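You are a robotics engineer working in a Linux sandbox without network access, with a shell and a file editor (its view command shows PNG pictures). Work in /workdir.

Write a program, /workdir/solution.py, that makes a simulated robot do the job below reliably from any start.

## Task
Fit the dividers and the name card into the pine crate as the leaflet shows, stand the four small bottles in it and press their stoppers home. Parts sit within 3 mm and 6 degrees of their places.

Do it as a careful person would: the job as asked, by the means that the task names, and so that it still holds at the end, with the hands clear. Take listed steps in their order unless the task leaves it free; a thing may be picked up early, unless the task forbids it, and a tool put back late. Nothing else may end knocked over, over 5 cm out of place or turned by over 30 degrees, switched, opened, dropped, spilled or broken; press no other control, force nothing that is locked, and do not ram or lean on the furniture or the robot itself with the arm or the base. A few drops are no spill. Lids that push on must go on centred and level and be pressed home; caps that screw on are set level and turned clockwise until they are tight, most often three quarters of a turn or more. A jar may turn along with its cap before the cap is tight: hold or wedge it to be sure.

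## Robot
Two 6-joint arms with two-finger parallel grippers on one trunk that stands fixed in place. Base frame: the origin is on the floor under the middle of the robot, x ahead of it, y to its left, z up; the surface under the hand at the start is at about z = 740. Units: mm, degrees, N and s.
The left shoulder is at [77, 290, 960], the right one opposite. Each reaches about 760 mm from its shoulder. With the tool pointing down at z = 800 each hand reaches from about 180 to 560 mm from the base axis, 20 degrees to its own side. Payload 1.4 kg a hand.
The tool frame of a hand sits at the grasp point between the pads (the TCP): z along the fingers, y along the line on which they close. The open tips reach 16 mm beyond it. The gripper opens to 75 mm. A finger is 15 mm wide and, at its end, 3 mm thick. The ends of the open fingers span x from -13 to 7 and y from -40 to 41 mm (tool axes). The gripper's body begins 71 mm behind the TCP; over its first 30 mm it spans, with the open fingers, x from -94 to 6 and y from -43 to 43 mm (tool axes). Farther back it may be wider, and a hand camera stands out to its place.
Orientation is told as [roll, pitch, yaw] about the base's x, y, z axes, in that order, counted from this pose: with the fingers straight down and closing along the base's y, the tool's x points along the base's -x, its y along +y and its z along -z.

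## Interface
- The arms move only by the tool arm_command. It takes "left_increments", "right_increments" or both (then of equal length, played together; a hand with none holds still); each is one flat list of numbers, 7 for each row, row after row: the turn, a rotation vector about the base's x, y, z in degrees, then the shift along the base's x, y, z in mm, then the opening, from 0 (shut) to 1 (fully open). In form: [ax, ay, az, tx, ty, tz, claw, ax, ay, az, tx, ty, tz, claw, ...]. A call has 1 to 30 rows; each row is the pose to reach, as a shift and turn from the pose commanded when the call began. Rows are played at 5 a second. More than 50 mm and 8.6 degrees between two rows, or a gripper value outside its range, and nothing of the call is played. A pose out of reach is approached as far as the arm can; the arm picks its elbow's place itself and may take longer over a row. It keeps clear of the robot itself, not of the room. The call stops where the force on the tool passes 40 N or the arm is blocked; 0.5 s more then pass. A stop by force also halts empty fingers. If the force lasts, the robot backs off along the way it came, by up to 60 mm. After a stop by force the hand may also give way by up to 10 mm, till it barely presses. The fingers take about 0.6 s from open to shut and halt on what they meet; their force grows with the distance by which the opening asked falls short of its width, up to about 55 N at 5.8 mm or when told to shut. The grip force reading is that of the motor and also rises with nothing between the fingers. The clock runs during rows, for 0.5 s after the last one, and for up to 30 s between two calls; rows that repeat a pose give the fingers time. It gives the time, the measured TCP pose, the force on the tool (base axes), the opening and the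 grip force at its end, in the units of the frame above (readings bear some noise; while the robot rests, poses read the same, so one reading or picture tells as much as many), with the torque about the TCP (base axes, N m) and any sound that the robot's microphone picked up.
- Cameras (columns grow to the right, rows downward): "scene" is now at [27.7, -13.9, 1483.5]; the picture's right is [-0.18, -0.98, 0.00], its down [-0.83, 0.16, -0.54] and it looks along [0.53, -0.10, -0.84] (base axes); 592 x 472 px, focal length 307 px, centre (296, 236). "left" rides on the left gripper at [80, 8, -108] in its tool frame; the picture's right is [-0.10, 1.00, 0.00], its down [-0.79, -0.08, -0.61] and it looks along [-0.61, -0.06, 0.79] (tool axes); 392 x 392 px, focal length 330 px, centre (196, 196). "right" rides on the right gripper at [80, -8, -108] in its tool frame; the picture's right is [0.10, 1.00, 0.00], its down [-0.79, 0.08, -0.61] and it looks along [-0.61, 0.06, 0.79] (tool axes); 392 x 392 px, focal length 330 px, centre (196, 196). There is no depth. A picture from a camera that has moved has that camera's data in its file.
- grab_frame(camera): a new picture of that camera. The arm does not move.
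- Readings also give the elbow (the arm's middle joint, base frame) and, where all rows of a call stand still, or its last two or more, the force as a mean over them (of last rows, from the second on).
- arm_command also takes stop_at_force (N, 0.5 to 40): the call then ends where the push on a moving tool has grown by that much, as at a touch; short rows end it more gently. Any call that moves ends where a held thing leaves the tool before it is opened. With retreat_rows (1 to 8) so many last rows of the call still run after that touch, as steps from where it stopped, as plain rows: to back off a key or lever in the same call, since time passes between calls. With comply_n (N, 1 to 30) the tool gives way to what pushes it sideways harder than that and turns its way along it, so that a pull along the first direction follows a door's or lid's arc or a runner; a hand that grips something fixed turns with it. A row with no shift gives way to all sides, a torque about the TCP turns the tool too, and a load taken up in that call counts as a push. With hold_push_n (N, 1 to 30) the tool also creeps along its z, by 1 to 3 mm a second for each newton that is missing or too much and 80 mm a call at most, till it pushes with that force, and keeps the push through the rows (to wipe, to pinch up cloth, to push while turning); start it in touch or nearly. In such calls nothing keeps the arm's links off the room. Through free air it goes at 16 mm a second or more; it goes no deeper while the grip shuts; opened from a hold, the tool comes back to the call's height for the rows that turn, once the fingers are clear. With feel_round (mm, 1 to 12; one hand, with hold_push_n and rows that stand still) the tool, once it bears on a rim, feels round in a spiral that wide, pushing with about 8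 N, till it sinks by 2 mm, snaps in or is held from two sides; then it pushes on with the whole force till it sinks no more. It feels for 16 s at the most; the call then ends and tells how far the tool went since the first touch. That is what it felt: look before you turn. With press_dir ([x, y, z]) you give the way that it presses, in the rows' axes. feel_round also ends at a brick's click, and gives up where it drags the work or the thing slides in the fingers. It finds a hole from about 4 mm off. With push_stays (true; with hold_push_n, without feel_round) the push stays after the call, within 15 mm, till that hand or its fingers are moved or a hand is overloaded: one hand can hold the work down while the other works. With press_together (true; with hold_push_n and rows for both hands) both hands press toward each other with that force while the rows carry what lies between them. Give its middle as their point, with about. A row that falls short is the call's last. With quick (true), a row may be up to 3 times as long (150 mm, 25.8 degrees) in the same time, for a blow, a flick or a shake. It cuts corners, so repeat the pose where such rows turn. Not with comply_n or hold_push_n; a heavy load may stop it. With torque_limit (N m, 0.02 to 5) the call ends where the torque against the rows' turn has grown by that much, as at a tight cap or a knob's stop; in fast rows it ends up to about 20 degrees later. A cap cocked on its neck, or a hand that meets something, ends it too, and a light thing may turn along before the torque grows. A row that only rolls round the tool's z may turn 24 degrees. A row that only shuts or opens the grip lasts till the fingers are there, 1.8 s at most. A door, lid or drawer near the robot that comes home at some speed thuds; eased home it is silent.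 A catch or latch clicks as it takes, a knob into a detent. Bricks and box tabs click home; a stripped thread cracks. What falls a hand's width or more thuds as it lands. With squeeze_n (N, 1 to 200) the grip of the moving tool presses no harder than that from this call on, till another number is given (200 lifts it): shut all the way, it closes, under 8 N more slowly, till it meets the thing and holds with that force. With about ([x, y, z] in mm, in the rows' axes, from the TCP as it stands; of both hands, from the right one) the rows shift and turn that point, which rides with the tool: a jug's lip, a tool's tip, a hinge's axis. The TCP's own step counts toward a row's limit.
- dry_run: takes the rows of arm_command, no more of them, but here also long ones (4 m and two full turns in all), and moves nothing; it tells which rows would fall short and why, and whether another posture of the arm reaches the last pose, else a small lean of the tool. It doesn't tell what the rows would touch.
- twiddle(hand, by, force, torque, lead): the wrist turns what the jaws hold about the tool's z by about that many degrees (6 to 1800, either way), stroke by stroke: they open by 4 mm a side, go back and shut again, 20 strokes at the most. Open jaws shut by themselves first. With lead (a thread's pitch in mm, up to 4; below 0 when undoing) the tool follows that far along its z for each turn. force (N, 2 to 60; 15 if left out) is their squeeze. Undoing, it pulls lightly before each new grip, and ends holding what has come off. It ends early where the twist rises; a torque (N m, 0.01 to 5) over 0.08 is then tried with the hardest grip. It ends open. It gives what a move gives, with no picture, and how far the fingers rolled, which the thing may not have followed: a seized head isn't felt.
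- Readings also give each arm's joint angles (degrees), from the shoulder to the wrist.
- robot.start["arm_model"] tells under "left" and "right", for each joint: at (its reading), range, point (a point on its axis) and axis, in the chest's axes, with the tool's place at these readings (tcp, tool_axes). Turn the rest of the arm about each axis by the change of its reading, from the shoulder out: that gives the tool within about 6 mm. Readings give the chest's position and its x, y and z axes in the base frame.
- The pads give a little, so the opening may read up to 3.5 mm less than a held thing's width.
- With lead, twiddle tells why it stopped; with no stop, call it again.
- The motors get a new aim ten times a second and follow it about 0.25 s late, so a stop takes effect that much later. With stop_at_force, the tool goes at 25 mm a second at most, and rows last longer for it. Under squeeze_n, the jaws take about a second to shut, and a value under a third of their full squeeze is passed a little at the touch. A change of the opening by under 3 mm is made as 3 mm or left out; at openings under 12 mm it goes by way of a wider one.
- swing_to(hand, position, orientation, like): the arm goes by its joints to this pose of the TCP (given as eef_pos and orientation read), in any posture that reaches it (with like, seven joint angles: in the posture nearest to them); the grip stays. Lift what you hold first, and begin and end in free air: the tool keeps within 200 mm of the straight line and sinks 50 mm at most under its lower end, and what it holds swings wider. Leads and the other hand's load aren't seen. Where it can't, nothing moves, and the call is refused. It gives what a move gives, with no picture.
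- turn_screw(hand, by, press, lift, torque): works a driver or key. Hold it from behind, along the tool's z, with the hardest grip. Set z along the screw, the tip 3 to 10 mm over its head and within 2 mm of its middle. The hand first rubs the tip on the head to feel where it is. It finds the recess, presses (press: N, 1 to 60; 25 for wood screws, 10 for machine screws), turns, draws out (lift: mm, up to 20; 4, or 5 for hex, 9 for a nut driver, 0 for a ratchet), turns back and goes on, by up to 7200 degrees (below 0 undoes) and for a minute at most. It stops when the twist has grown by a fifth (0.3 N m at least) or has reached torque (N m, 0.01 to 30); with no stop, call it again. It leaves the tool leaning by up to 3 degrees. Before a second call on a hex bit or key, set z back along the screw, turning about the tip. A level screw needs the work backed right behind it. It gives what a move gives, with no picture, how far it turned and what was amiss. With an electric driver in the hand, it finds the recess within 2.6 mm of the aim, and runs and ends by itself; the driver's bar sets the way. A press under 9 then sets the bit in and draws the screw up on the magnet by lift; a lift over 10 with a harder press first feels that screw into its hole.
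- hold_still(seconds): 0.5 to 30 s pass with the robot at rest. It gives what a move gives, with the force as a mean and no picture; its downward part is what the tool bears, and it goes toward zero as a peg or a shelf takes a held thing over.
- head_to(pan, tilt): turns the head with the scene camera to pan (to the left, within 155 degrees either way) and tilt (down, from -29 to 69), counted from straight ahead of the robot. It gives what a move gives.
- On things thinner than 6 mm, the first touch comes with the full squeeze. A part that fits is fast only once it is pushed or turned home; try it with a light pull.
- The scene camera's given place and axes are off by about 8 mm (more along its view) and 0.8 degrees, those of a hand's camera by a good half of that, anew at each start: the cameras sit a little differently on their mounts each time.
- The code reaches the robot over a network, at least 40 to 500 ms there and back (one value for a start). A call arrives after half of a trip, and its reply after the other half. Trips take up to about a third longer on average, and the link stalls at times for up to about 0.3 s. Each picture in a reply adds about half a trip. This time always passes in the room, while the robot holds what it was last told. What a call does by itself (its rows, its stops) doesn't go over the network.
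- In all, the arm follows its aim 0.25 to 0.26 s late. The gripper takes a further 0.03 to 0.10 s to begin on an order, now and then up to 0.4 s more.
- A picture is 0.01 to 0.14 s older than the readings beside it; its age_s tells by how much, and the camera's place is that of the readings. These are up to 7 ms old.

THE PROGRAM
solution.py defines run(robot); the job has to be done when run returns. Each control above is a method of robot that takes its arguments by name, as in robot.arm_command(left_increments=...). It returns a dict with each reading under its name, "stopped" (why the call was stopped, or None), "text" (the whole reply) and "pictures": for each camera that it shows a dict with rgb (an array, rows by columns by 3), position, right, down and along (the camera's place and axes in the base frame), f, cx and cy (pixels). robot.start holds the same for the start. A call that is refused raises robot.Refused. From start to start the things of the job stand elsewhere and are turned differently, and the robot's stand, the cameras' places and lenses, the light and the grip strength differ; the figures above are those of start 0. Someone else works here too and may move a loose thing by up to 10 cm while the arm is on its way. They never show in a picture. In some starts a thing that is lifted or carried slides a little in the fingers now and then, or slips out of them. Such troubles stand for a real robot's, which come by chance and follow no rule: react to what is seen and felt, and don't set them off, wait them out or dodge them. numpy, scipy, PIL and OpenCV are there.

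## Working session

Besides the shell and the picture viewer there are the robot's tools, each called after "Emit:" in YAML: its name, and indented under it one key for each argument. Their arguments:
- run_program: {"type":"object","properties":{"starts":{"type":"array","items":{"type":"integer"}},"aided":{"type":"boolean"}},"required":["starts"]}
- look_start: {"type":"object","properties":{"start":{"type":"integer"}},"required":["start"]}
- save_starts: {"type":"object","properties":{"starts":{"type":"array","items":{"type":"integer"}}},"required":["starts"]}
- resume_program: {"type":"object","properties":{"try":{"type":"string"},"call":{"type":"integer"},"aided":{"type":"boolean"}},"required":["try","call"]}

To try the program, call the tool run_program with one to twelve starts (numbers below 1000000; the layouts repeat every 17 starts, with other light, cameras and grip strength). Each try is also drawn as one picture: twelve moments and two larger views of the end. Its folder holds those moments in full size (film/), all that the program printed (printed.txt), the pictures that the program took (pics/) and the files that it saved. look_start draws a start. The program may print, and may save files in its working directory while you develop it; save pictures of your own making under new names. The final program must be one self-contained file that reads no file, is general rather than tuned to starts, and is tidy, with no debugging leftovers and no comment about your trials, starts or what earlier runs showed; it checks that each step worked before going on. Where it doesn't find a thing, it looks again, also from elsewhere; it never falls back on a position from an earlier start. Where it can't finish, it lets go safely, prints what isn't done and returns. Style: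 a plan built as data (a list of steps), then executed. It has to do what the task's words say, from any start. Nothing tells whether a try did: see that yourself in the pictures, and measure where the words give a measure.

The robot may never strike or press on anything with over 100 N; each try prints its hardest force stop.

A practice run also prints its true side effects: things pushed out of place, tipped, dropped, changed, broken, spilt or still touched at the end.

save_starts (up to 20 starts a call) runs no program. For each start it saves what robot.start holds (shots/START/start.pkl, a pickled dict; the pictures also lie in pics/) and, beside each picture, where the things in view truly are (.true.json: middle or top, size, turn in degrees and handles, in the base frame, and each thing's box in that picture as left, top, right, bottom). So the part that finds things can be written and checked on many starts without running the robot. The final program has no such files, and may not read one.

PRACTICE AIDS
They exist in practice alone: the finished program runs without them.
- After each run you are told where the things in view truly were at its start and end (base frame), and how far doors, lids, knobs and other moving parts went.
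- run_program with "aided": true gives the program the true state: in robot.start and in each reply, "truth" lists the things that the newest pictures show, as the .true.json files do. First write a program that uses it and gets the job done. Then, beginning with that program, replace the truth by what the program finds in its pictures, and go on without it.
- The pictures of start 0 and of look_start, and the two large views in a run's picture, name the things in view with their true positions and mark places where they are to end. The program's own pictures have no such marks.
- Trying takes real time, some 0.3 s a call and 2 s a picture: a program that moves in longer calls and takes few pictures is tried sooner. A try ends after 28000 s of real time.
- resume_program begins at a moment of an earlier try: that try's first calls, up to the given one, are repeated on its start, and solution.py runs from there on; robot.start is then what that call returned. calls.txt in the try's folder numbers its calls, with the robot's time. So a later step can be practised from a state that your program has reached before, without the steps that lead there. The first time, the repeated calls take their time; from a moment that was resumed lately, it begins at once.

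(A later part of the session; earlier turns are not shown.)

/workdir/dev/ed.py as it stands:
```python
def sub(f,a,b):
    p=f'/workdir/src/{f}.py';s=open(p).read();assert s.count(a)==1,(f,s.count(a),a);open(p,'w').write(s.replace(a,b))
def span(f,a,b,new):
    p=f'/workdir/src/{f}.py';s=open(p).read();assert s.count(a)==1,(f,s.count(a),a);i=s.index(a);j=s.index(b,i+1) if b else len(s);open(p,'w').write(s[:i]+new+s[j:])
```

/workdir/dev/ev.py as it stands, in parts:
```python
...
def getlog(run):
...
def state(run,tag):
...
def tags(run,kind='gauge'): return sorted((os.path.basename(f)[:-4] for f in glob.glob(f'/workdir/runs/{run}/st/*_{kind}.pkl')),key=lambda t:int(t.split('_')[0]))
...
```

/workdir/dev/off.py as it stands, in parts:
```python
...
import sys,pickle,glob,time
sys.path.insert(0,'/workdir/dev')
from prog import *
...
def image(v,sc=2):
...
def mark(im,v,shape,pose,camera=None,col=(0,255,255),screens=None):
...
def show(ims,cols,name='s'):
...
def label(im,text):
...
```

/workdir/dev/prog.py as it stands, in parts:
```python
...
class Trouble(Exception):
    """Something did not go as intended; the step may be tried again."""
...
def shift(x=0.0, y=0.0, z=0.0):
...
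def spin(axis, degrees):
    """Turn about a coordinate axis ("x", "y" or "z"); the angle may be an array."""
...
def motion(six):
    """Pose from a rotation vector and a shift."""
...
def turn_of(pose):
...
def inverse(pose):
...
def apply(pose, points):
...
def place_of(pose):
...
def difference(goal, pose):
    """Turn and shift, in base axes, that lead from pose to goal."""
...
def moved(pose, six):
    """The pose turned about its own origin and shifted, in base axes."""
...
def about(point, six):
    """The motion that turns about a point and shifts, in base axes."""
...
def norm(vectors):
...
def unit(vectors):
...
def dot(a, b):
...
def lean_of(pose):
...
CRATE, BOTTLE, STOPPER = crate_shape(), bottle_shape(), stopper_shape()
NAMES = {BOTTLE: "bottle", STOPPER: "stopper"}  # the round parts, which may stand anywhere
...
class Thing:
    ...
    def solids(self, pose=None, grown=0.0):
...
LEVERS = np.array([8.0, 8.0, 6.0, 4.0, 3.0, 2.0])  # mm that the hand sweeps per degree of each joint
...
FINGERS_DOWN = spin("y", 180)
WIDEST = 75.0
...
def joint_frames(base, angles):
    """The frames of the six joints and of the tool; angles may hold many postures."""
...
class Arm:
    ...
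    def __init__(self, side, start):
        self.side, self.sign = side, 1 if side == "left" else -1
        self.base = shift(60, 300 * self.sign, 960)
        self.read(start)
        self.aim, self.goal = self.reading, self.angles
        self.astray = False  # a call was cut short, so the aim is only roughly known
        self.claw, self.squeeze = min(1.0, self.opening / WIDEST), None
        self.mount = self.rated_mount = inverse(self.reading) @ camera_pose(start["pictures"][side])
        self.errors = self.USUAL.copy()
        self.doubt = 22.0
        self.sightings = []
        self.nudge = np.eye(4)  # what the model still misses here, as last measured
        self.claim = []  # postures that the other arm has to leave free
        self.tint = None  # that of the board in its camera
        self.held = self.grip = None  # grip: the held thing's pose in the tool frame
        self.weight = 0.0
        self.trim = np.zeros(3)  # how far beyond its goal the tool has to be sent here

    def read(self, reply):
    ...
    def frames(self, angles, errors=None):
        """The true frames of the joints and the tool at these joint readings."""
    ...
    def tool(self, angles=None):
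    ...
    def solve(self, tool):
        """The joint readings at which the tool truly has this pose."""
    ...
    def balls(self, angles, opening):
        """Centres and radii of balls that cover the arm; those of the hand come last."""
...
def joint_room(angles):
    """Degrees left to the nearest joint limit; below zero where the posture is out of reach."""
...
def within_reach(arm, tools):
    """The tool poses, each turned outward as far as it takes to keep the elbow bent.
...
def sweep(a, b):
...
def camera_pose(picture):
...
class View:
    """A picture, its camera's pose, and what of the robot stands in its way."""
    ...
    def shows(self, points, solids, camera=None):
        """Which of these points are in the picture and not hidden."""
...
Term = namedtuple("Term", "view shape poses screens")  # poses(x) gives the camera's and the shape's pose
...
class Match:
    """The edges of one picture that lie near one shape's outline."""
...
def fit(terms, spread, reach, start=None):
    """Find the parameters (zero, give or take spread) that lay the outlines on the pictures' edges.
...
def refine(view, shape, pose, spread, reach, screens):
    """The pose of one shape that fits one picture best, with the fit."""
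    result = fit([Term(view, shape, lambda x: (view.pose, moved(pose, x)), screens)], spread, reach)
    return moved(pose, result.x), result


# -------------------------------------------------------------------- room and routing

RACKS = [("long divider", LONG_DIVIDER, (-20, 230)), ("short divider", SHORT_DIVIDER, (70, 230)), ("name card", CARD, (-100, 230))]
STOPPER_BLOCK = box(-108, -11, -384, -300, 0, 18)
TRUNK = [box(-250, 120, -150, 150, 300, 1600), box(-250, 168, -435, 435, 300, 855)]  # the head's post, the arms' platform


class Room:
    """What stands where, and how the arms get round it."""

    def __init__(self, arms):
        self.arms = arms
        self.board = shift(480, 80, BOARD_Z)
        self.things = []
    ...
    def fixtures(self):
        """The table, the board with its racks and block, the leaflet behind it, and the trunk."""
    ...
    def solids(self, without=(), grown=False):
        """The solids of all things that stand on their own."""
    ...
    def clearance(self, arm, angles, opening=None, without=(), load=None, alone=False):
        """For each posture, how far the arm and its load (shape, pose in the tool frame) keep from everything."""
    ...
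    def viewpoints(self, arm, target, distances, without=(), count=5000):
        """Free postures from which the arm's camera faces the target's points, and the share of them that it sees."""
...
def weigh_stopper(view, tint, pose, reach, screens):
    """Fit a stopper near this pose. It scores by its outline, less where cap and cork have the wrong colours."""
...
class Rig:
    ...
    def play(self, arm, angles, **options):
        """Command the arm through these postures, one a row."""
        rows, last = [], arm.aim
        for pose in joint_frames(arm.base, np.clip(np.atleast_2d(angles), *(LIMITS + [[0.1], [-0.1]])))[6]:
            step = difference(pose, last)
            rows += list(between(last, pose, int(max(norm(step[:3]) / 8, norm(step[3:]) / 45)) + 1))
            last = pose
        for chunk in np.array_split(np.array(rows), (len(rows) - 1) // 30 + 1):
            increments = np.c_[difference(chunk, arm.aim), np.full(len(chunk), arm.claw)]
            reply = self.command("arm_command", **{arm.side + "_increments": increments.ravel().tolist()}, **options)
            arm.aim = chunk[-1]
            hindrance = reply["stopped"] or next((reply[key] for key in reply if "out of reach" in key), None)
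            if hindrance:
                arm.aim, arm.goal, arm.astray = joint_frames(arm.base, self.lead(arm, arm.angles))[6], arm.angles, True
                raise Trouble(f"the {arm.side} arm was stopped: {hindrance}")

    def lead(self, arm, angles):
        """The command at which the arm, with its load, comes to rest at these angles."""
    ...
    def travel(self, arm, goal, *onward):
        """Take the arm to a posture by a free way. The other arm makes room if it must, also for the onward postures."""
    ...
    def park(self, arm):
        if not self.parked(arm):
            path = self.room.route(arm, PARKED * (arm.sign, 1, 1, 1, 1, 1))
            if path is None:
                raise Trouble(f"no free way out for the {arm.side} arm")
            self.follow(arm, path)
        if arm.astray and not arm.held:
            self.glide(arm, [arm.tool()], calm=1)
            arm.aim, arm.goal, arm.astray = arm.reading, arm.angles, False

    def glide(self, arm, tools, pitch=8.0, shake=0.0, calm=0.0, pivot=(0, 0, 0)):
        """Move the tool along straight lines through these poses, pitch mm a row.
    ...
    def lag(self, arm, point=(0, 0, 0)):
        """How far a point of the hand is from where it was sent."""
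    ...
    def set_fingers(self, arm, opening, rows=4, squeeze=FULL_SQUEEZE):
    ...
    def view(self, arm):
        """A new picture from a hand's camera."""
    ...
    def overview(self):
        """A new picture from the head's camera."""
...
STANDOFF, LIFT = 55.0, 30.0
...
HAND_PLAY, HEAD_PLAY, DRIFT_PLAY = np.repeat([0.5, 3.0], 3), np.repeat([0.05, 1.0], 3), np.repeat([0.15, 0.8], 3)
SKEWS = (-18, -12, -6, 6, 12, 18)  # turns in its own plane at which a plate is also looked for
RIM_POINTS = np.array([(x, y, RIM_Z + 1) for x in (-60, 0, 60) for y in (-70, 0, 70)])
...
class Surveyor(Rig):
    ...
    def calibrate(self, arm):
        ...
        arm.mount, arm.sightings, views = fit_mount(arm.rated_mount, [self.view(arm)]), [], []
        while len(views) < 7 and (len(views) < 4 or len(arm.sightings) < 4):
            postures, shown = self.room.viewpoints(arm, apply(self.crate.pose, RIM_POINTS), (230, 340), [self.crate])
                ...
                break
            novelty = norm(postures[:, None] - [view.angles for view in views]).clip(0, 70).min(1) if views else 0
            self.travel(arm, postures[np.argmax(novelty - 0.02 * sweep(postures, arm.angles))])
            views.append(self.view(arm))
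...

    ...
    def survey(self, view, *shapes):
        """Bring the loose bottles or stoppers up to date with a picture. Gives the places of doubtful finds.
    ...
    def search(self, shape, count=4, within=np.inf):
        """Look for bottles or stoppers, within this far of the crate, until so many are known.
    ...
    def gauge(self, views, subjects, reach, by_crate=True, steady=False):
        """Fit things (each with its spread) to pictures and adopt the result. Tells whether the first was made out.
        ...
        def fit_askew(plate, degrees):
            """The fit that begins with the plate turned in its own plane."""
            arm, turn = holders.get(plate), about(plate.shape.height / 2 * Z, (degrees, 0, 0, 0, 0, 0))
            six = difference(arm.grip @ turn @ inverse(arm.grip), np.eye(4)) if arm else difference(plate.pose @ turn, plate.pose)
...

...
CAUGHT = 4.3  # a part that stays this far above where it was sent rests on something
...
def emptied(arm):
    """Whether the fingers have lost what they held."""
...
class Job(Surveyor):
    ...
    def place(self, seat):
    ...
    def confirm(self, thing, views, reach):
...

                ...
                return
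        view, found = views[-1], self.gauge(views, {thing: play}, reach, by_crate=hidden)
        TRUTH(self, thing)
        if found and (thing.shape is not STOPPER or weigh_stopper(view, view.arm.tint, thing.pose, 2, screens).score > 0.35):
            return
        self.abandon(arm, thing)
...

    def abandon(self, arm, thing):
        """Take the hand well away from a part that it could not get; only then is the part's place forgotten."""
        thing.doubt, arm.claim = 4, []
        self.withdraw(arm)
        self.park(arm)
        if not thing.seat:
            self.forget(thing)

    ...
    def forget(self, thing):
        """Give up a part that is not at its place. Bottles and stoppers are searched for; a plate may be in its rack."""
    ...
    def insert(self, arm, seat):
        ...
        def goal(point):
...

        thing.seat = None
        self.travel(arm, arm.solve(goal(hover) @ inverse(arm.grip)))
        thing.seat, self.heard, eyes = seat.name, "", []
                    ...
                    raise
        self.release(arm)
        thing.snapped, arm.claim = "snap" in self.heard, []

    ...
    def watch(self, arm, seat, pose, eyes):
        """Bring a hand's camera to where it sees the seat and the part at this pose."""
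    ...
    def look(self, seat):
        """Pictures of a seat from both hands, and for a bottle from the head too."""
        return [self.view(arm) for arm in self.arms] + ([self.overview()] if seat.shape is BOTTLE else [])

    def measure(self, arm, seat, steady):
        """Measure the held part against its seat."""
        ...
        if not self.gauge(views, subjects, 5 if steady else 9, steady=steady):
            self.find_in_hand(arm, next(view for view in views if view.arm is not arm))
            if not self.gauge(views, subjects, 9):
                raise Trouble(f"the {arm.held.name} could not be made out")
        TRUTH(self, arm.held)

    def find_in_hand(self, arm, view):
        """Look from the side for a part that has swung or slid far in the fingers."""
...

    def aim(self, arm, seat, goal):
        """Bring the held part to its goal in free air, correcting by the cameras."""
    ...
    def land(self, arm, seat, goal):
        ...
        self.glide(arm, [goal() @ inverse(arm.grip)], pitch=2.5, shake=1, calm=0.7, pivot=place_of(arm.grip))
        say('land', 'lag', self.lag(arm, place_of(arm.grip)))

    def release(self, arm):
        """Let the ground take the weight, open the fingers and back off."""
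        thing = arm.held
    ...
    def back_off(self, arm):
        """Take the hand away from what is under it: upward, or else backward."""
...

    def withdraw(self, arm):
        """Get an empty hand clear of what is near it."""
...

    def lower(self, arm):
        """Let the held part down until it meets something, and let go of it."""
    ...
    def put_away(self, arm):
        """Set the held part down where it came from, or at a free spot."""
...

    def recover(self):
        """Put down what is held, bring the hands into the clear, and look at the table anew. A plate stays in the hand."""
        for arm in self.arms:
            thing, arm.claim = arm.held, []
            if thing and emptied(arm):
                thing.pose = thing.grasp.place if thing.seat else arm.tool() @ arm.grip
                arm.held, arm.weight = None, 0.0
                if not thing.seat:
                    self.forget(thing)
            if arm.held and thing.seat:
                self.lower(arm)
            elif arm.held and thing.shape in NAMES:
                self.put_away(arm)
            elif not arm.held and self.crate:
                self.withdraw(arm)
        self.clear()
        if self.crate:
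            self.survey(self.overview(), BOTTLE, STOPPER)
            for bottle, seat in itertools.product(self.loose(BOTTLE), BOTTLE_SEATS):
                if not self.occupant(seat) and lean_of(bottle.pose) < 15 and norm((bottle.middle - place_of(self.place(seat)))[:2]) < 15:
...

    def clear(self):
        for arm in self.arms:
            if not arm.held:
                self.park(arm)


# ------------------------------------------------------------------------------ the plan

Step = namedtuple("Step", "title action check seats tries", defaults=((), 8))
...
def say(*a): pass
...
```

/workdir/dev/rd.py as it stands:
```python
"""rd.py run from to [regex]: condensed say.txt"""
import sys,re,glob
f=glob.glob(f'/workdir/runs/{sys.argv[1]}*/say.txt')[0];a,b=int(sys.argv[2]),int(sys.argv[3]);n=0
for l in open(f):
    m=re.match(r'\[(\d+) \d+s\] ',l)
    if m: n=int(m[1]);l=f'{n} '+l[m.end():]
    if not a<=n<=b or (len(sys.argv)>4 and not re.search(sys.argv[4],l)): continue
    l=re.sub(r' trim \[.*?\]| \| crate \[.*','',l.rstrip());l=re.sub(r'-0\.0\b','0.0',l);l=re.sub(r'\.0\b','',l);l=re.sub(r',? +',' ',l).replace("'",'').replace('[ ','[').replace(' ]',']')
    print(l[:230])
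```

```bash
cd /workdir/dev; cat > t66.py <<'E'
import glob,re,numpy as np
for f in sorted(glob.glob('/workdir/runs/02[025]_*/say.txt')):
    run=f.split('/')[-2];L=open(f).read().splitlines();out=[]
    for i,l in enumerate(L):
        m=re.search(r'plan (bottle|stopper) \[[^\]]*\] (\d+) (left|right)',l)
        if m:
            g=next((k for k in L[i+1:i+4] if 'gauge' in k),None)
            if g:
                s=float(re.search(r'sup \[ ?([\d.]+)',g).group(1));x=[float(a) for a in re.findall(r'-?[\d.]+',g.split(' x ')[1])][-3:]
                out.append(f"{m.group(3)[0]}{m.group(1)[0]}{np.hypot(*x[:2]):.0f}/{x[2]:+.0f}"+('!' if s<.45 else ''))
    print(run[:3],run[9:],' '.join(out))
E
python3 t66.py
```

```text
020 114 lb3/-1 lb1/-1 lb4/-1 rb2/+2 ls1/-1 ls1/-0 rs7/-1 rs6/+0
020 115 rb2/+2 lb3/-1 rb2/-2 rb3/-0 rb5/-0 ls0/-1 ls0/-2 ls1/-3 rs5/-1
020 116 rb5/-1 rb3/+1 rb3/-1 rb6/+2 ls1/-0 rs3/+2 rs12/-5! rs2/-0 rs1/-0
020 117 lb9/+0 lb6/-1 lb2/+0 rb4/+0 ls2/+0 ls1/+0 ls2/-1 ls2/-2
020 118 lb1/+2 rb2/+1 lb1/+1 rb8/+1 rb1/-0 ls1/+2 ls1/+3 rs3/-0 rs4/-1
020 119 rb3/+2 lb5/+2 rb3/-1 rb1/+1 rb4/+3 ls1/-0 rs5/-1 rs1/-0 rs4/-0 rs3/-1
020 120 rb4/+2 rb2/+1 lb4/-0 rb1/+2 rb3/+1 rb4/+1 ls0/+1 ls2/+1 rs4/+0 rs4/+2
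020 121 lb4/+0 lb7/-0 rb4/-1 rb11/-0 rb10/-3 ls4/-1 ls6/-2 rs6/-2 ls1/-1 rs7/-0
020 122 lb2/-1 lb1/-0 lb4/-4 lb2/-2 ls1/-2 ls2/-0 ls1/-2 rs6/+1
020 123 lb1/+1 rb2/-2 lb2/-3 rb6/+10 ls2/-1 ls1/-1 rs9/-1 rs6/-3 ls2/-2
020 124 lb1/+1 lb3/+0 rb5/+4 rb7/+3 ls1/+1 ls1/-1 ls1/+0 rs7/-1
020 125 lb1/+3 lb1/+2 lb3/-0 lb6/+0 rb8/+2 lb11/+0 ls3/-0 ls4/-0 ls4/-0 rs2/+3 ls7/-0 rs6/-2
022 126 lb5/+2 rb6/-0 lb4/+5 rb2/+2 ls6/+2 ls7/+3 rs1/+2 rs4/+0
022 127 lb1/+3 lb1/+2 rb1/+0 lb4/+2 rb3/-0 ls4/+0 ls4/+0 ls1/-2 rs7/-3! rs1/-1
022 128 ls0/+0! ls0/+0! ls0/+0! lb1/+2 rb3/+2 rb3/+2 rb4/+2 rb2/+1 ls2/+1 rs2/-1 rs5/+0
022 129 lb1/+1 rb0/+7 lb1/-2 rb8/-1 rb4/+0 ls1/-1 rs2/-2 ls1/-1 rs6/-1
022 130 rs2/-0 lb0/+2 lb0/+1 lb3/+1 lb3/-3
022 131 lb2/+0 rb7/-1 lb4/+0 rb6/+0 rb3/-0 ls1/-1 ls2/-0 rs4/-1 rs7/-0
022 132 rb1/+2 lb2/+2 rb4/-2 rb2/-0 rb1/-1 ls2/+0 ls3/+1 rs2/-0 rs3/-1
022 133 rb1/-2 rb4/+3 rb6/+1 rb6/+4 ls2/-1 rs3/+2 rs4/+1 rs5/-1
022 134 lb9/+0 lb9/+2 lb11/+4 rb3/-2 ls6/-0 ls9/+1 ls10/+2 ls12/+2
022 135 lb2/+11 rb1/+2 lb2/+1 rb10/+1 rb3/+1 rb2/+1 ls1/+1 ls1/+2 rs4/+1 rs7/+0
022 136 rb2/+1 lb3/+2 rb6/-1 rb3/+0 rb4/+2 ls3/+0 rs5/-2 rs4/-1 rs5/-2
022 137 rb3/+2 lb1/-0 rb1/+1 rb3/+0 rb5/+0 ls2/+0 ls2/+1 rs3/-0 rs5/+0
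025 138 lb3/+0 lb3/-1 rb1/-0 rb3/+3 rb8/-1 ls2/-1 ls2/-2 rs4/-1 ls3/-1 rs5/-2
025 139 
025 140 lb1/+2 rb3/-0 lb4/-0 rb1/+1! rb6/-2! rb6/-1! rb13/-4! rb5/-1! rb7/+1! rb6/-1! rb2/-0!
025 141 lb1/+2 lb2/-0 lb3/+3 rb11/+0 ls1/+1 ls2/+0 ls3/+2 rs7/-2
025 142 lb2/+1 lb1/+2 lb2/-1 lb4/-0 rb4/+3 rb1/-0 ls1/+1 ls1/+1 ls2/+2 rs0/+0! rs1/+0 rs3/-1! rs1/-1
025 143 lb3/+1 rb3/+2 lb2/+1 rb4/+3 ls3/-2 ls3/-0 rs0/+1 rs6/+1
025 144 lb2/+3 lb1/+2 rb3/-1 lb7/+1 rb5/+0 ls3/-1 ls4/+0 ls3/-1 rs7/-1
025 145 ls2/-2 lb3/+0 rb3/+2 rb1/+0 rb5/+1! rb4/+1! rb9/+2 rb2/+1 ls1/-1 rs5/+1 ls4/-1 rs4/+0
025 146 lb6/+1 rb6/+4 lb6/-2 rb6/+1 rb5/-1 ls2/-2 rs5/-2 rs5/+1 rs6/-2
025 147 lb2/+1 lb2/+0 lb2/+2 lb4/-1 ls2/-0 ls2/+1 ls3/+2 rs12/+4! rs3/-0
025 148 lb3/-1 lb3/+2 lb2/-1 rb4/-0 ls1/-0 ls3/+0 rs3/-1 rs4/-1
025 149 rb7/+4 lb3/+1 rb3/+1 rb3/+1 rb4/+0 ls3/+0 ls4/+1 ls3/+1 rs9/-1
```

```bash
cd /workdir; for r in 142 147; do python3 dev/rd.py 025_start$r 0 700 | grep -B4 -A7 TROUBLE | cut -c1-210; echo; done; python3 dev/rd.py 025_start145 325 340 | cut -c1-200
```

```text
520 survey right [(array([517. -278. 771.]) 180 0.94)]
520 plan stopper [517. -278. 756.] 180 right tilt 135 [8. 0. 2.] lean 180 score 9 (array([379. 13. 767.]) 93)
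523 gauge [stopper] n [[0]] sup [0.] x [[0 0 0 0 0 0]]
524 survey right []
524 TROUBLE the stopper is not where it was seen
524 ===== put in the stopper of the front right bottle
527 survey None []
527 survey None [(array([680. 221. 740.]) 0 0.68) (array([691. 516. 740.]) 0 0.6)]
528 survey None [(array([685. 223. 740.]) 0 0.66) (array([683. 314. 740.]) 0 0.62) (array([439. -347. 740.]) 0 0.57)]
528 look right 370 1 [-96. 43. 196.]
531 survey right [(array([460. -354. 772.]) 180 0.93)]
531 plan stopper [460. -354. 757.] 180 right tilt 135 [8. 0. 2.] lean 180 score 9 (array([379. 13. 767.]) 93)
--
548 release lag [0.44 0.82 3.78]
551 plan stopper [387. 1. 763.] 90 right tilt 60 [-7. 0. 29.] lean 90 score 20 direct
555 gauge [stopper] n [[33]] sup [0.4] x [[-0.7 -0.4 -1.5 -1.9 2.6 -0.9]]
556 survey right [(array([377. 17. 756.]) 70 0.79)]
556 TROUBLE the stopper is not where it was seen
556 ===== put in the stopper of the front right bottle
557 survey None []
557 survey None [(array([684. 223. 740.]) 0 0.67) (array([682. 316. 740.]) 0 0.64) (array([693. 516. 740.]) 0 0.61)]
557 plan stopper [384. 4. 761.] 70 right tilt 50 [-7. 0. 30.] lean 70 score 24 direct
559 gauge [stopper] n [[68]] sup [0.85] x [[-0.6 -0.3 0.7 -0.3 1 -1.1]]
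561 gauge [stopper] n [[69 73]] sup [0.88] x [[0 0 0 0.1 -0.3 0] [-0.1 -0.1 -0.3 0.2 -0.3 -0.1]]
563 closed 27.6 lag [0.54 0.29 0.78] off [0.07 0.16 0.07 -0.17 -0.62 0.7]

513 ===== put in the stopper of the front right bottle
513 plan stopper [453. -245. 755.] 0 right tilt 45 [-6. 0. 30.] lean 0 score 29 direct
516 gauge [stopper] n [[29]] sup [0.37] x [[-0.1 0.1 0 11.3 -4.4 4.5]]
517 survey right [(array([469. -250. 744.]) 0 0.72)]
517 TROUBLE the stopper is not where it was seen
517 ===== put in the stopper of the front right bottle
519 survey None []
519 survey None [(array([453. -245. 740.]) 0 0.99) (array([625. 201. 740.]) 0 0.65) (array([627. 298. 740.]) 0 0.64) (array([217. -225. 740.]) 0 0.56)]
519 plan stopper [469. -250. 759.] 0 right tilt 45 [-6. 0. 30.] lean 0 score 30 direct
521 gauge [stopper] n [[60]] sup [0.77] x [[0.3 -0.4 0 -0.4 2.7 -0.5]]
523 gauge [stopper] n [[60 63]] sup [0.78] x [[0 0 0 0 -0.1 -0.2] [0.4 -0.4 0 0.4 0.3 -0.4]]
525 closed 27.4 lag [-0.61 0.27 0.01] off [-0.13 -0.24 -0.19 -0.23 -0.63 0.22]

325 gauge [bottle bottle bottle crate] n [[137 0 0] [72 0 0] [131 0 0] [124 0 0]] sup [0.91 0.92 0.85 0.97] x [[-0.2 0 -0.1 -0.1 -4.1 0.6] [0 0 0 0 0 0] [0 0 0 0 0 0] [0 0.1 0 -0.4 -0.6 0] [-0.1 -0.1 
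325 ===== stand the front right bottle in the crate
325 plan bottle [495. -485. 766.] 90 right tilt 70 [-4. 0. 80.] lean 90 score 7 (array([526. -307. 749.]) 0)
327 gauge [bottle] n [[29]] sup [0.23] x [[1.4 0.2 -3.2 4.8 -2.4 0.9]]
328 TROUBLE the bottle is not where it was seen
328 ===== stand the front right bottle in the crate
331 survey None [(array([481. -390. 766.]) 90 0.56)]
331 survey None [(array([276. -378. 740.]) 0 1) (array([358. -204. 749.]) 0 1) (array([329. -132. 749.]) 0 1) (array([490. -105. 749.]) 0 0.98) (array([226. -364. 740.]) 0 0.59)]
331 plan bottle [496. -484. 766.] 90 right tilt 70 [-4. 0. 80.] lean 90 score 11 (array([526. -307. 749.]) 0)
333 gauge [bottle] n [[33]] sup [0.27] x [[-0.1 0 -3.8 4 -1.2 1.3]]
334 TROUBLE the bottle is not where it was seen
334 ===== stand the front right bottle in the crate
335 survey None [(array([495. -400. 766.]) 90 0.58)]
335 survey None [(array([276. -378. 740.]) 0 1) (array([358. -204. 749.]) 0 1) (array([329. -132. 749.]) 0 1) (array([490. -105. 749.]) 0 0.98) (array([459. -435. 740.]) 0 0.74) (array([230. -372. 740
335 plan bottle [496. -494. 766.] 90 right tilt 70 [-4. 0. 80.] lean 90 score 15 (array([526. -307. 749.]) 0)
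337 gauge [bottle] n [[79]] sup [0.6] x [[1.1 0 -1.8 0.9 9 2.5]]
339 gauge [bottle] n [[80 43]] sup [0.6] x [[0 0 0 -0.1 -0.5 0.2] [0.1 0 0.1 -0.3 -0.7 0.5]]
```

```bash
cd /workdir/dev; cat > t67.py <<'E'
"""design of the calibration postures: predicted error over the work area"""
from t64 import *
prog.say=prog.SAVE=prog.DEBUG=prog.TRUTH=lambda *a:None
def J(arm,q,cam):
    T=lambda e:arm.frames(q,arm.USUAL+e*arm.SPREAD)[6]@(arm.mount if cam else np.eye(4))
    b=T(np.zeros(24));return np.stack([difference(T(.1*e),b)*10 for e in np.eye(24)],-1)
res={}
for run in sys.argv[1:]:
  for side in (0,1):
    job=state(run,tags(run,'step')[1])[0];arm=job.arms[side];room=job.room
    W=np.mean([s[2].T@s[2] for s in arm.sightings],0);W=np.diag(1/np.repeat([.3,1.2],3)**2)
    rng=np.random.default_rng(0);n=600;c=place_of(job.crate.pose)
    P=np.c_[c[0]+rng.uniform(-160,150,n),c[1]+(rng.uniform(-520,-50,n) if side else rng.uniform(-250,50,n)),rng.choice([790,930],n)]
    bear=np.degrees(np.arctan2(*(P-place_of(arm.base))[:,1::-1].T))
    T=shift(*P.T)@spin('z',bear+rng.normal(0,15,n))@spin('y',-rng.uniform(20,50,n))@FINGERS_DOWN
    q=arm.solve(T);q=q[joint_room(q)>3][:100];Jt=J(arm,q,0)[:,3:]
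    def err(qs):
        j=J(arm,np.array(qs),1);C=np.linalg.inv(np.eye(24)+np.einsum('nia,ij,njb->ab',j,W,j))
        v=np.sqrt(np.einsum('nia,ab,nib->n',Jt,C,Jt));return v.mean(),v.max()
    def cands(share=.75):
        p,sh=room.viewpoints(arm,apply(job.crate.pose,RIM_POINTS),(230,340),[job.crate])
        if (sh>.7).sum()<10: p,sh=room.viewpoints(arm,apply(job.crate.pose,RIM_POINTS),(320,450),[job.crate])
        return p[sh>=min(share,sh.max()-.1)]
    arm.doubt=14;C=[cands() for _ in range(6)]
    out={'actual':err([s[0] for s in arm.sightings])}
    for name,w,clip in (('plain',np.ones(6),70),('lever',LEVERS/4,200),('elbow',np.array([1,1,2,1,1,.4]),100),('elbow2',np.array([1,1,1.5,1,1,.6]),100)):
        qs=[C[0][np.argmin(sweep(C[0],arm.angles))]]
        for k in range(1,6):
            qs.append(C[k][np.argmax(norm((C[k][:,None]-qs)*w).clip(0,clip).min(1)-.02*sweep(C[k],qs[-1]))])
            if k in (3,4,5): out[name+str(k+1)]=err(qs)
    for k,v in out.items(): res.setdefault((side,k),[]).append(v)
for k,v in res.items(): print(k,np.mean(v,0).round(1),np.max(v,0).round(1))
E
OMP_NUM_THREADS=1 python3 t67.py 025_start{138,139,140,141,142,143,145,147}
```

```text
(0, 'actual') [3.9 6. ] [4.4 6.8]
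(0, 'plain4') [3.9 5.9] [5.1 7.9]
(0, 'plain5') [3.3 5.3] [4.  6.3]
(0, 'plain6') [3.  4.8] [3.5 5.6]
(0, 'lever4') [2.7 4.4] [3.4 5.3]
(0, 'lever5') [2.4 4. ] [2.7 5. ]
(0, 'lever6') [2.2 3.6] [2.5 4.9]
(0, 'elbow4') [2.8 4. ] [3.1 4.7]
(0, 'elbow5') [2.5 3.8] [2.8 4.4]
(0, 'elbow6') [2.3 3.6] [2.6 4.2]
(0, 'elbow24') [2.8 4.3] [3.  5.1]
(0, 'elbow25') [2.4 3.9] [2.7 4.5]
(0, 'elbow26') [2.2 3.7] [2.5 4.4]
(1, 'actual') [4.1 6.5] [5.4 8.3]
(1, 'plain4') [4.1 6.3] [4.9 7.5]
(1, 'plain5') [3.7 5.7] [4.3 6.8]
(1, 'plain6') [3.4 5.3] [3.9 6.2]
(1, 'lever4') [3.8 5.9] [4.7 7.1]
(1, 'lever5') [3.5 5.4] [4.5 6.9]
(1, 'lever6') [3.2 5. ] [4.  6.2]
(1, 'elbow4') [3.9 6.1] [4.7 7. ]
(1, 'elbow5') [3.4 5.4] [4.2 6.5]
(1, 'elbow6') [3.2 5. ] [4.  6.2]
(1, 'elbow24') [3.9 6. ] [4.6 7. ]
(1, 'elbow25') [3.4 5.4] [4.  6.3]
(1, 'elbow26') [3.2 5.1] [3.9 6.2]
```

```bash
cd /workdir/dev; python3 ../dev/rd.py 025_start147 112 132 2>/dev/null | cut -c1-200; (cd ..; python3 dev/rd.py 025_start147 112 132 | cut -c1-200); cat > t68.py <<'E'
from ev import *
prog.say=prog.SAVE=prog.DEBUG=prog.TRUTH=lambda *a:None
for run in sys.argv[1:]:
    log=getlog(run);pic=next(o['pictures']['scene'] for n,k,o in log if n=='grab_frame' and k['camera']=='scene');done=set();out=[]
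    for tag in tags(run):
        job,views,subj,reach,by,steady=state(run,tag);th=list(subj)[0]
        if th.shape in NAMES: break
        if steady and th.name not in done:
            done.add(th.name);arm=next(a for a in job.arms if a.held)
            c,r=map(np.concatenate,zip(*(a.balls(a.angles,a.opening) for a in job.arms)))
            v=View(pic,camera_pose(pic)@job.head_error,(c,r+8));p=arm.tool()@arm.grip
            n=[len(Match(Term(v,s,lambda x:(v.pose,q),[]),0,2).points) for s,q in ((th.shape,p),(CRATE,job.crate.pose))]
            out.append((th.name,n,[round(float(np.degrees(np.arcsin(abs(unit(place_of(w.pose)-place_of(p))@p[:3,0]))))) for w in views]))
    print(run,out)
E
python3 t68.py 025_start{138..149}
```

```text
112 look right 46 0.87 [-52. -316. 248.]
115 askew 81 81 [0.4 -8.8 0.5 4.1 -0.3 2.]
115 gauge [name card crate] n [[37 49] [80 159]] sup [0.95 0.95] x [[0 -0.1 0.2 -0.7 -0.5 -0.3] [0.3 0.1 0 0.6 -2.9 -1.6] [0 0.6 0.3 -1.3 -0.6 2.3]]
118 gauge [name card crate] calm n [[35 41] [78 157]] sup [0.86 0.93] x [[0 0 0 0.2 0.2 -0.2] [0 0 0 0 -0.1 -0.1] [-0.2 -0.1 0.1 -0.2 0 0.1]]
118 aim [[-0.3 0 0.1] [-0.1 0 0.2]] lag [-0.54 0.12 0.41]
119 pass lag [-0.79 -0.44 0.05] (0 0)
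124 gauge [name card crate] calm n [[36 45] [73 150]] sup [0.92 0.93] x [[0 0 -0.1 0.1 -0.6 0] [0 0 0 -0.3 -0.3 0.1] [0 0.1 0.1 -0.1 0 0.1]]
124 aim [[-0.4 -0.9 0.5] [-0.2 -0.9 0.6]] lag [-0.21 -0.35 0.75]
125 pass lag [-0.09 -0.24 2.13] (0 0)
126 land lag [0.75 0.48 7.44]
126 release lag [0.75 0.48 7.44]
131 askew 71 83 [16.9 0.1 0.1 -0.6 5.6 0.8]
131 gauge [name card crate] n [[53 38] [89 157]] sup [0.78 0.93] x [[0 -0.1 0 -0.6 0.4 0.8] [0 -0.1 -0.1 -0.6 0.1 -0.2] [0.4 0.1 0.4 -0.5 0.4 0]]
131 ===== fit the name card
131 look left 265 0.93 [-141. 157. 118.]
112 look right 46 0.87 [-52. -316. 248.]
115 askew 81 81 [0.4 -8.8 0.5 4.1 -0.3 2.]
115 gauge [name card crate] n [[37 49] [80 159]] sup [0.95 0.95] x [[0 -0.1 0.2 -0.7 -0.5 -0.3] [0.3 0.1 0 0.6 -2.9 -1.6] [0 0.6 0.3 -1.3 -0.6 2.3]]
118 gauge [name card crate] calm n [[35 41] [78 157]] sup [0.86 0.93] x [[0 0 0 0.2 0.2 -0.2] [0 0 0 0 -0.1 -0.1] [-0.2 -0.1 0.1 -0.2 0 0.1]]
118 aim [[-0.3 0 0.1] [-0.1 0 0.2]] lag [-0.54 0.12 0.41]
119 pass lag [-0.79 -0.44 0.05] (0 0)
124 gauge [name card crate] calm n [[36 45] [73 150]] sup [0.92 0.93] x [[0 0 -0.1 0.1 -0.6 0] [0 0 0 -0.3 -0.3 0.1] [0 0.1 0.1 -0.1 0 0.1]]
124 aim [[-0.4 -0.9 0.5] [-0.2 -0.9 0.6]] lag [-0.21 -0.35 0.75]
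125 pass lag [-0.09 -0.24 2.13] (0 0)
126 land lag [0.75 0.48 7.44]
126 release lag [0.75 0.48 7.44]
131 askew 71 83 [16.9 0.1 0.1 -0.6 5.6 0.8]
131 gauge [name card crate] n [[53 38] [89 157]] sup [0.78 0.93] x [[0 -0.1 0 -0.6 0.4 0.8] [0 -0.1 -0.1 -0.6 0.1 -0.2] [0.4 0.1 0.4 -0.5 0.4 0]]
131 ===== fit the name card
131 look left 265 0.93 [-141. 157. 118.]
025_start138 [('long divider', [65, 107], [3, 33]), ('short divider', [20, 76], [4, 50]), ('name card', [39, 68], [4, 20])]
025_start139 [('long divider', [72, 119], [2, 2])]
025_start140 [('long divider', [51, 87], [1, 25]), ('short divider', [35, 106], [2, 59]), ('name card', [37, 86], [2, 13])]
025_start141 [('long divider', [73, 117], [2, 25]), ('short divider', [16, 107], [3, 40]), ('name card', [27, 46], [3, 26])]
025_start142 [('long divider', [67, 101], [2, 16])]
025_start143 [('long divider', [74, 121], [2, 17]), ('short divider', [21, 118], [2, 46]), ('name card', [37, 74], [2, 19])]
025_start144 [('long divider', [42, 81], [1, 36])]
025_start145 [('long divider', [73, 111], [3, 11]), ('short divider', [27, 102], [3, 52]), ('name card', [32, 66], [4, 27])]
025_start146 [('long divider', [73, 117], [2, 4]), ('short divider', [37, 120], [3, 49]), ('name card', [28, 49], [4, 22])]
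025_start147 [('long divider', [71, 120], [3, 16]), ('short divider', [69, 111], [3, 42]), ('name card', [29, 75], [3, 1])]
025_start148 [('long divider', [58, 87], [0, 35]), ('short divider', [28, 55], [1, 39]), ('name card', [33, 61], [0, 20])]
025_start149 [('long divider', [87, 123], [3, 20])]
```

```bash
cd /workdir/dev; cat > e61.py <<'E'
from ed import *
# wide search
sub('d_vision','''    return moved(pose, result.x), result
''','''    return moved(pose, result.x), result


def cast_about(views, shape, frame, guesses, spread, screens):
    """Fit a shape from many guesses at its pose in a frame. Gives the one that shows best, or None if none shows."""
    def attempt(guess):
        def term(view):
            return Term(view, shape, lambda x: (view.pose, frame @ motion(x) @ guess), screens)

        result = fit(list(map(term, views)), spread, 8)
        return np.dot(result.count, np.greater(result.support, 0.6)), motion(result.x) @ guess

    count, pose = max(map(attempt, guesses), key=lambda entry: entry[0])
    say('cast', count, difference(pose, guesses[len(guesses) // 2]))
    return pose if count > 30 else None
''')
span('i_job','    def find_in_hand(','    def aim(','''    def find_in_hand(self, arm, views):
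        """Look from the side for a part that has swung or slid far in the fingers. Tells whether it was found."""
        guesses = [spin("y", swing) @ shift(across, 0, along) @ arm.grip
                   for swing, across, along in itertools.product(range(-30, 31, 15), (-9, 0, 9), (9, 0, 18))]
        grip = cast_about(views, arm.held.shape, arm.tool(), guesses, (1, 6, 1, 6, 2, 6), self.room.solids() + self.room.fixtures())
        arm.grip = arm.grip if grip is None else grip
        return grip is not None

''')
sub('i_job','''            self.find_in_hand(arm, next(view for view in views if view.arm is not arm))
            if not self.gauge(views, subjects, 9):
''','''            if not (self.find_in_hand(arm, [view for view in views if view.arm is not arm]) and self.gauge(views, subjects, 9)):
''')
sub('i_job','''        """Pictures of a seat from both hands, and for a bottle from the head too."""
        return [self.view(arm) for arm in self.arms] + ([self.overview()] if seat.shape is BOTTLE else [])''','''        """Pictures of a seat from both hands, and for the larger parts from the head too."""
        return [self.view(arm) for arm in self.arms] + ([] if seat.shape is STOPPER else [self.overview()])''')
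sub('i_job','''        view, found = views[-1], self.gauge(views, {thing: play}, reach, by_crate=hidden)
''','''        view, found = views[-1], self.gauge(views, {thing: play}, reach, by_crate=hidden)
        if not found and len(views) == 1 and not thing.seat:
            found = self.find_nearby(thing, view, play) and self.gauge(views, {thing: play}, 4, by_crate=False)
''')
sub('i_job','''    def abandon(self''','''    def find_nearby(self, thing, view, play):
        """Look for a part a little farther round its place. Tells whether it was found."""
        frame = shift(*thing.middle)
        guesses = [shift(*view.pose[:3, :2] @ step) @ inverse(frame) @ thing.pose
                   for step in itertools.product(range(-24, 25, 12), repeat=2)]
        pose = cast_about([view], thing.shape, frame, guesses, play, self.room.solids([thing]))
        thing.pose = thing.pose if pose is None else frame @ pose
        return pose is not None

    def abandon(self''')
# landing
sub('i_job','''        say('land', 'lag', self.lag(arm, place_of(arm.grip)))
''','''        say('land', 'lag', self.lag(arm, place_of(arm.grip)))
        if self.lag(arm, place_of(arm.grip))[2] > 2 * CAUGHT:
            raise Trouble(f"the {seat.name} jammed on its way down")
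''')
span('i_job','''        thing.seat = None
        self.travel(arm, arm.solve(goal(hover)''','''        self.release(arm)
        thing.snapped''','''        eyes = []
        for tries_left in (3, 2, 1, 0):
            thing.seat, grip = None, arm.grip
            arm.claim = list(arm.solve(goal((0, 0, 0)) @ inverse(grip) @ shift(z=np.array([0, -STANDOFF]))))
            self.travel(arm, arm.solve(goal(hover) @ inverse(grip)))
            self.watch(observer, seat, arm.tool() @ grip, eyes + [place_of(arm.tool() @ arm.mount)])
            eyes.append(place_of(observer.tool() @ observer.mount))
            thing.seat, self.heard = seat.name, ""
            try:
                self.measure(arm, seat, steady=False)
                if norm(turn_of(arm.grip @ inverse(grip))) > 10:
                    raise Trouble(f"the {thing.name} has swung in the fingers")
                for leg in seat.legs:
                    leg.action(self, arm, seat, functools.partial(goal, leg.point))
                break
            except Trouble as trouble:
                say('RETRY', trouble)
                if emptied(arm):
                    raise
                if arm.stops:
                    self.park(observer)
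                rise = place_of(goal(hover))[2] - place_of(arm.tool(arm.goal) @ arm.grip)[2]
                self.glide(arm, [within_reach(arm, shift(z=max(rise, 0)) @ arm.tool(arm.goal))], pitch=5, shake=1)
                if not tries_left:
                    thing.seat = None
                    raise
''')
sub('c_arm','''self.astray = False  # a call was cut short, so the aim is only roughly known''','''self.stops = 0  # calls that were cut short; after one, the aim is only roughly known''')
sub('f_rig','''arm.aim, arm.goal, arm.astray = joint_frames(arm.base, self.lead(arm, arm.angles))[6], arm.angles, True''','''arm.aim, arm.goal = joint_frames(arm.base, self.lead(arm, arm.angles))[6], arm.angles
                arm.stops += 1''')
sub('f_rig','if arm.astray and not arm.held','if arm.stops and not arm.held')
sub('f_rig','arm.aim, arm.goal, arm.astray = arm.reading, arm.angles, False','arm.aim, arm.goal, arm.stops = arm.reading, arm.angles, 0')
span('i_job','    def recover(self)','        if self.crate:\n            self.survey(self.overview(), BOTTLE, STOPPER)\n            for','''    def recover(self):
        """Bring the empty hands into the clear, put down what is held, and look at the table anew. A plate stays in the hand."""
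        for arm in self.arms:
            thing, arm.claim = arm.held, []
            if thing and emptied(arm):
                thing.pose = thing.grasp.place if thing.seat else arm.tool() @ arm.grip
                arm.held, arm.weight = None, 0.0
                if not thing.seat:
                    self.forget(thing)
        self.clear()
        for arm in self.arms:
            if arm.held and arm.held.seat:
                self.lower(arm)
            elif arm.held and arm.held.shape in NAMES:
                self.put_away(arm)
        self.clear()
''')
span('i_job','    def clear(self)',None,'''    def clear(self):
        """Park the empty hands, first the one that was hindered less. If one cannot get out, the other makes room."""
        first, second = sorted(self.arms, key=lambda arm: arm.stops)
        with contextlib.suppress(Trouble):
            self.retire(first)
        self.retire(second)
        self.retire(first)
''')
span('i_job','    def withdraw(self','    def lower(','''    def retire(self, arm):
        """Get a hand clear of what is near it and park it, if it is empty."""
        if arm.held:
            return
        if self.crate and self.room.clearance(arm, arm.angles, alone=True)[0] < 20:
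            if not arm.claw:
                self.set_fingers(arm, min(WIDEST, arm.opening + 20))
            self.back_off(arm)
        self.park(arm)

''')
sub('i_job','''        self.withdraw(arm)
        self.park(arm)
''','''        self.retire(arm)
''')
# calibration
sub('h_survey','while len(views) < 7 and (len(views) < 4 or len(arm.sightings) < 4):','while len(views) < 8 and len(arm.sightings) < 5:')
sub('h_survey','''novelty = norm(postures[:, None] - [view.angles for view in views]).clip(0, 70).min(1) if views else 0
            self.travel(arm, postures[np.argmax(novelty - 0.02 * sweep(postures, arm.angles))])''','''novelty = sweep(postures[:, None], [view.angles for view in views]).min(1) if views else 0
            self.travel(arm, postures[np.argmax(novelty - 0.08 * sweep(postures, arm.angles))])''')
E
python3 e61.py && cd .. && python3 build.py && grep -n "astray\|withdraw" src/* dev/mock.py dev/state.py; cat dev/state.py
```

```text
2196 lines
# ---- pickling of the job's state
import pickle as _pickle, os as _os
_SHAPES=dict(CRATE=CRATE,BOTTLE=BOTTLE,STOPPER=STOPPER,LONG_DIVIDER=LONG_DIVIDER,SHORT_DIVIDER=SHORT_DIVIDER,CARD=CARD)
_CLASSES={k:v for k,v in list(globals().items()) if isinstance(v,type) and v.__module__==Thing.__module__}
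def _flat(o,pics,memo):
    if isinstance(o,Shape): return ('@shape',[k for k,v in _SHAPES.items() if v is o][0])
    if isinstance(o,dict) and 'rgb' in o: return ('@pic',pics(o))
    if isinstance(o,tuple) and hasattr(o,'_fields'): return ('@nt',type(o).__name__,[_flat(v,pics,memo) for v in o])
    if type(o).__name__ in _CLASSES:
        if id(o) not in memo:
            memo[id(o)]=None
            memo[id(o)]=(type(o).__name__,{k:_flat(v,pics,memo) for k,v in vars(o).items() if k not in ('robot','rgb','tints','free','grain')})
        return ('@obj',id(o))
    if isinstance(o,dict): return ('@dict',[(_flat(k,pics,memo),_flat(v,pics,memo)) for k,v in o.items()])
    if isinstance(o,list): return [_flat(v,pics,memo) for v in o]
    if isinstance(o,tuple): return ('@tuple',[_flat(v,pics,memo) for v in o])
    return o
def save_state(path,o,pics):
    memo={};f=_flat(o,pics,memo);_pickle.dump((f,memo),open(path,'wb'))
def load_state(path,pics):
    f,memo=_pickle.load(open(path,'rb'));objs={i:object.__new__(_CLASSES[c]) for i,(c,_) in memo.items()}
    def un(o):
        if isinstance(o,list): return [un(v) for v in o]
        if not isinstance(o,tuple): return o
        if o[0]=='@shape': return _SHAPES[o[1]]
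        if o[0]=='@pic': return pics(o[1])
        if o[0]=='@nt': return _CLASSES[o[1]](*un(o[2]))
        if o[0]=='@obj': return objs[o[1]]
        if o[0]=='@dict': return {un(k):un(v) for k,v in o[1]}
        return tuple(un(o[1]))
    for i,(c,d) in memo.items(): vars(objs[i]).update({k:un(v) for k,v in d.items()})
    for o in objs.values():
        if isinstance(o,View) and o.picture:
            w=View(o.picture,o.pose);o.rgb,o.tints,o.free=w.rgb,w.tints,w.free
            if o.arm: o.mask_fingers()
    return un(f)
```

```bash
cd /workdir/dev; python3 - <<'E'
from ed import *
sub('i_job','''            arm.claim = list(arm.solve(goal((0, 0, 0)) @ inverse(grip) @ shift(z=np.array([0, -STANDOFF]))))
            self.travel(arm, arm.solve(goal(hover) @ inverse(grip)))
''','''            self.travel(arm, arm.solve(goal(hover) @ inverse(grip)))
            arm.claim = list(arm.solve(goal((0, 0, 0)) @ inverse(grip) @ shift(z=np.array([0, -STANDOFF]))))
''')
s=open('state.py').read()
if 'astray' not in s: open('state.py','w').write(s.replace("    for o in objs.values():\n","    for o in objs.values():\n        if isinstance(o,Arm) and not hasattr(o,'stops'): o.stops=int(o.astray)\n"))
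E
cd ..; python3 build.py; cp dev/prog.py /tmp/progA.py; cd dev;  python3 - <<'E'
from ed import *
sub('h_survey','''            """The fit that begins with the plate turned in its own plane."""
            arm, turn = holders.get(plate), about(plate.shape.height / 2 * Z, (degrees, 0, 0, 0, 0, 0))''','''            """The fit that begins with the plate swung about the point where it is, or was, gripped."""
            arm, turn = holders.get(plate), about(place_of(inverse(plate.grasp.grip.pose)), (degrees, 0, 0, 0, 0, 0))''')
sub('h_survey','SKEWS = (-18, -12, -6, 6, 12, 18)','SKEWS = (-28, -20, -12, -6, 6, 12, 20, 28)')
E
cd ..; python3 build.py; cd dev; cat > t69.py <<'E'
from ev import *
prog.SAVE=prog.DEBUG=prog.TRUTH=lambda *a:None
for run in sys.argv[1:]:
  out=[]
  for tag in tags(run):
    job,views,subj,reach,by,steady=state(run,tag);th=list(subj)[0]
    if th.shape in NAMES or steady or not by: continue
    msgs=[];prog.say=lambda *a:msgs.append(a)
    ok=job.gauge(views,subj,reach,by,steady);a=msgs[0]
    out.append(f"{tag[:3]}{'h' if any(x.held for x in job.arms) else 's'}:{a[1]}/{a[2]}"+(f"({lean_of(th.pose):.0f})" if a[2]>1.2*a[1] else ''))
  print(run,' '.join(out))
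E
(OMP_NUM_THREADS=1 python3 t69.py 020_start120 025_start139 025_start147 025_start140 025_start146 > /tmp/b.txt &
mkdir -p /tmp/A; cp /tmp/progA.py /tmp/A/prog.py; sed "s#sys.path.insert(0,'/workdir/dev')#sys.path.insert(0,'/tmp/A')#" off.py > /tmp/A/off.py; cp ev.py t69.py /tmp/A; cd /tmp/A; OMP_NUM_THREADS=1 python3 t69.py 020_start120 025_start139 025_start147 025_start140 025_start146; wait); echo; cat /tmp/b.txt
```

```text
2196 lines
2196 lines
020_start120 044h:144/92 055s:143/144 106h:125/120 126s:126/66 141h:93/98 173s:61/84(12) 178s:30/126(13) 196h:43/83(11) 229s:45/67(12) 234s:31/127(12) 251h:85/81 285s:78/97(12) 290s:12/105(12) 307h:49/85(11) 319s:46/88(12) 324s:22/118(13) 343h:60/98(12) 356s:50/91(12) 361s:32/115(12) 378h:57/77(9) 391s:60/97(12) 396s:20/109(12) 414h:65/81(12) 430s:71/98(12) 435s:31/117(12)
025_start139 043h:130/123 054s:43/70(6) 059s:28/29 075h:46/58(10) 090s:68/70 095s:47/41 111h:97/59
025_start147 043h:178/182 065s:154/180 080h:139/77 100s:130/111 115h:81/81 131s:71/83 136s:46/106(12) 151h:91/90 168s:93/95
025_start140 045h:96/74 065h:126/60 078h:129/141 089s:144/117 103h:115/95 120h:109/70 132s:122/59 146h:74/54 165h:83/81 182h:73/73 201s:87/84 206s:64/85(1)
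025_start146 046h:146/137 062s:121/159(2) 076h:93/134(3) 091s:124/66 096s:113/33 115h:27/48(7) 131h:15/58(19) 148s:97/56 164h:64/62 182s:74/61

020_start120 044h:144/88 055s:143/62 106h:125/121 126s:126/52 141h:93/95 173s:61/85(12) 178s:30/113(13) 196h:43/83(11) 229s:45/67(12) 234s:31/126(12) 251h:85/82 285s:78/99(8) 290s:12/105(12) 307h:49/86(11) 319s:46/91(12) 324s:22/118(12) 343h:60/93(9) 356s:50/88(12) 361s:32/116(12) 378h:57/77(9) 391s:60/97(12) 396s:20/106(12) 414h:65/79(12) 430s:71/98(12) 435s:31/116(12)
025_start139 043h:130/105 054s:43/144(29) 059s:28/229(32) 075h:46/147(27) 090s:68/161(25) 095s:47/105(27) 111h:97/94
025_start147 043h:178/182 065s:154/115 080h:139/59 100s:130/73 115h:81/74 131s:71/79 136s:46/106(12) 151h:91/89 168s:93/93
025_start140 045h:96/64 065h:126/120 078h:129/146 089s:144/133 103h:115/100 120h:109/72 132s:122/63 146h:74/56 165h:83/80 182h:73/78 201s:87/89 206s:64/70
025_start146 046h:146/140 062s:121/142 076h:93/107 091s:124/67 096s:113/29 115h:27/48(7) 131h:15/122(21) 148s:97/81 164h:64/61 182s:74/63
```

```bash
cd /workdir/dev; cat > t70.py <<'E'
from ev import *
prog.SAVE=prog.DEBUG=prog.TRUTH=lambda *a:None
ims=[]
for run in sorted(os.path.basename(r) for r in glob.glob('/workdir/runs/02[0-5]_*')):
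  L=open(f'/workdir/runs/{run}/say.txt').read().splitlines()
  for i,l in enumerate(L):
    if 'not where it was seen' not in l: continue
    g=next(k for k in L[i::-1] if 'gauge' in k);n=int(g.split()[0][1:])
    job,views,subj,reach,by,steady=state(run,f'{n:03d}_gauge');th=list(subj)[0]
    if len(views)>1 or by: continue
    msgs=[];prog.say=lambda *a:msgs.append(a);p0=th.pose;t=time.time()
    ok=job.find_nearby(th,views[0],subj[th]) and job.gauge(views,subj,4,by_crate=False)
    w=weigh_stopper(views[0],views[0].arm.tint,th.pose,2,job.room.solids([th])).score if th.shape is STOPPER else 0
    print(run,n,th.name,ok,msgs[0][1],msgs[-1][6] if ok else '',difference(th.pose,p0).round(1),round(w,2),round(time.time()-t,1))
    im=image(views[0],1);mark(im,views[0],th.shape,th.pose);ims.append(label(im,f'{run} {n} {ok}'))
show(ims,5,'a')
E
OMP_NUM_THREADS=1 python3 t70.py
```

```text
020_start116 463 stopper False 0  [ 0. -0. -0.  0.  0.  0.] -0.5 0.3
022_start127 531 stopper False 0  [-0. -0. -0.  0.  0.  0.] -0.32 0.3
023_start130 301 bottle True 53 [0.62] [-0.5  0.2 -2.1 -5.5 -3.9  3.1] 0 0.4
025_start140 401 bottle True 103 [0.73] [ 0.7 -0.2  0.   7.6  0.7 21.8] 0 0.4
025_start140 407 bottle False 0  [-0. -0.  0.  0.  0.  0.] 0 0.3
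025_start140 411 bottle False 0  [ 0. -0.  0.  0.  0.  0.] 0 0.3
025_start140 415 bottle True 83 [0.68] [ -0.2   0.7  -0.    7.  -18.3  19.4] 0 0.3
025_start140 419 bottle False 0  [-0.  0. -0.  0.  0.  0.] 0 0.3
025_start140 423 bottle True 81 [0.69] [ -0.1   0.2  -0.    7.4 -18.7  20. ] 0 0.4
025_start140 427 bottle False 0  [-0.  0.  0.  0.  0.  0.] 0 0.3
025_start140 431 bottle False 0  [0. 0. 0. 0. 0. 0.] 0 0.3
025_start142 523 stopper False 0  [ 0. -0.  0.  0.  0.  0.] -0.65 0.3
025_start142 555 stopper False 0  [ 0.  0. -0.  0.  0.  0.] 0.06 0.3
025_start145 327 bottle True 80 [0.64] [  0.1   0.  -11.4  18.6   1.3   1.1] 0 0.4
025_start145 333 bottle True 82 [0.66] [  0.3   0.  -10.1  15.2   0.6   1.7] 0 0.4
025_start147 516 stopper True 62 [0.76] [ 0.4 -0.9  0.  16.  -4.1  3.9] 0.64 0.3
```

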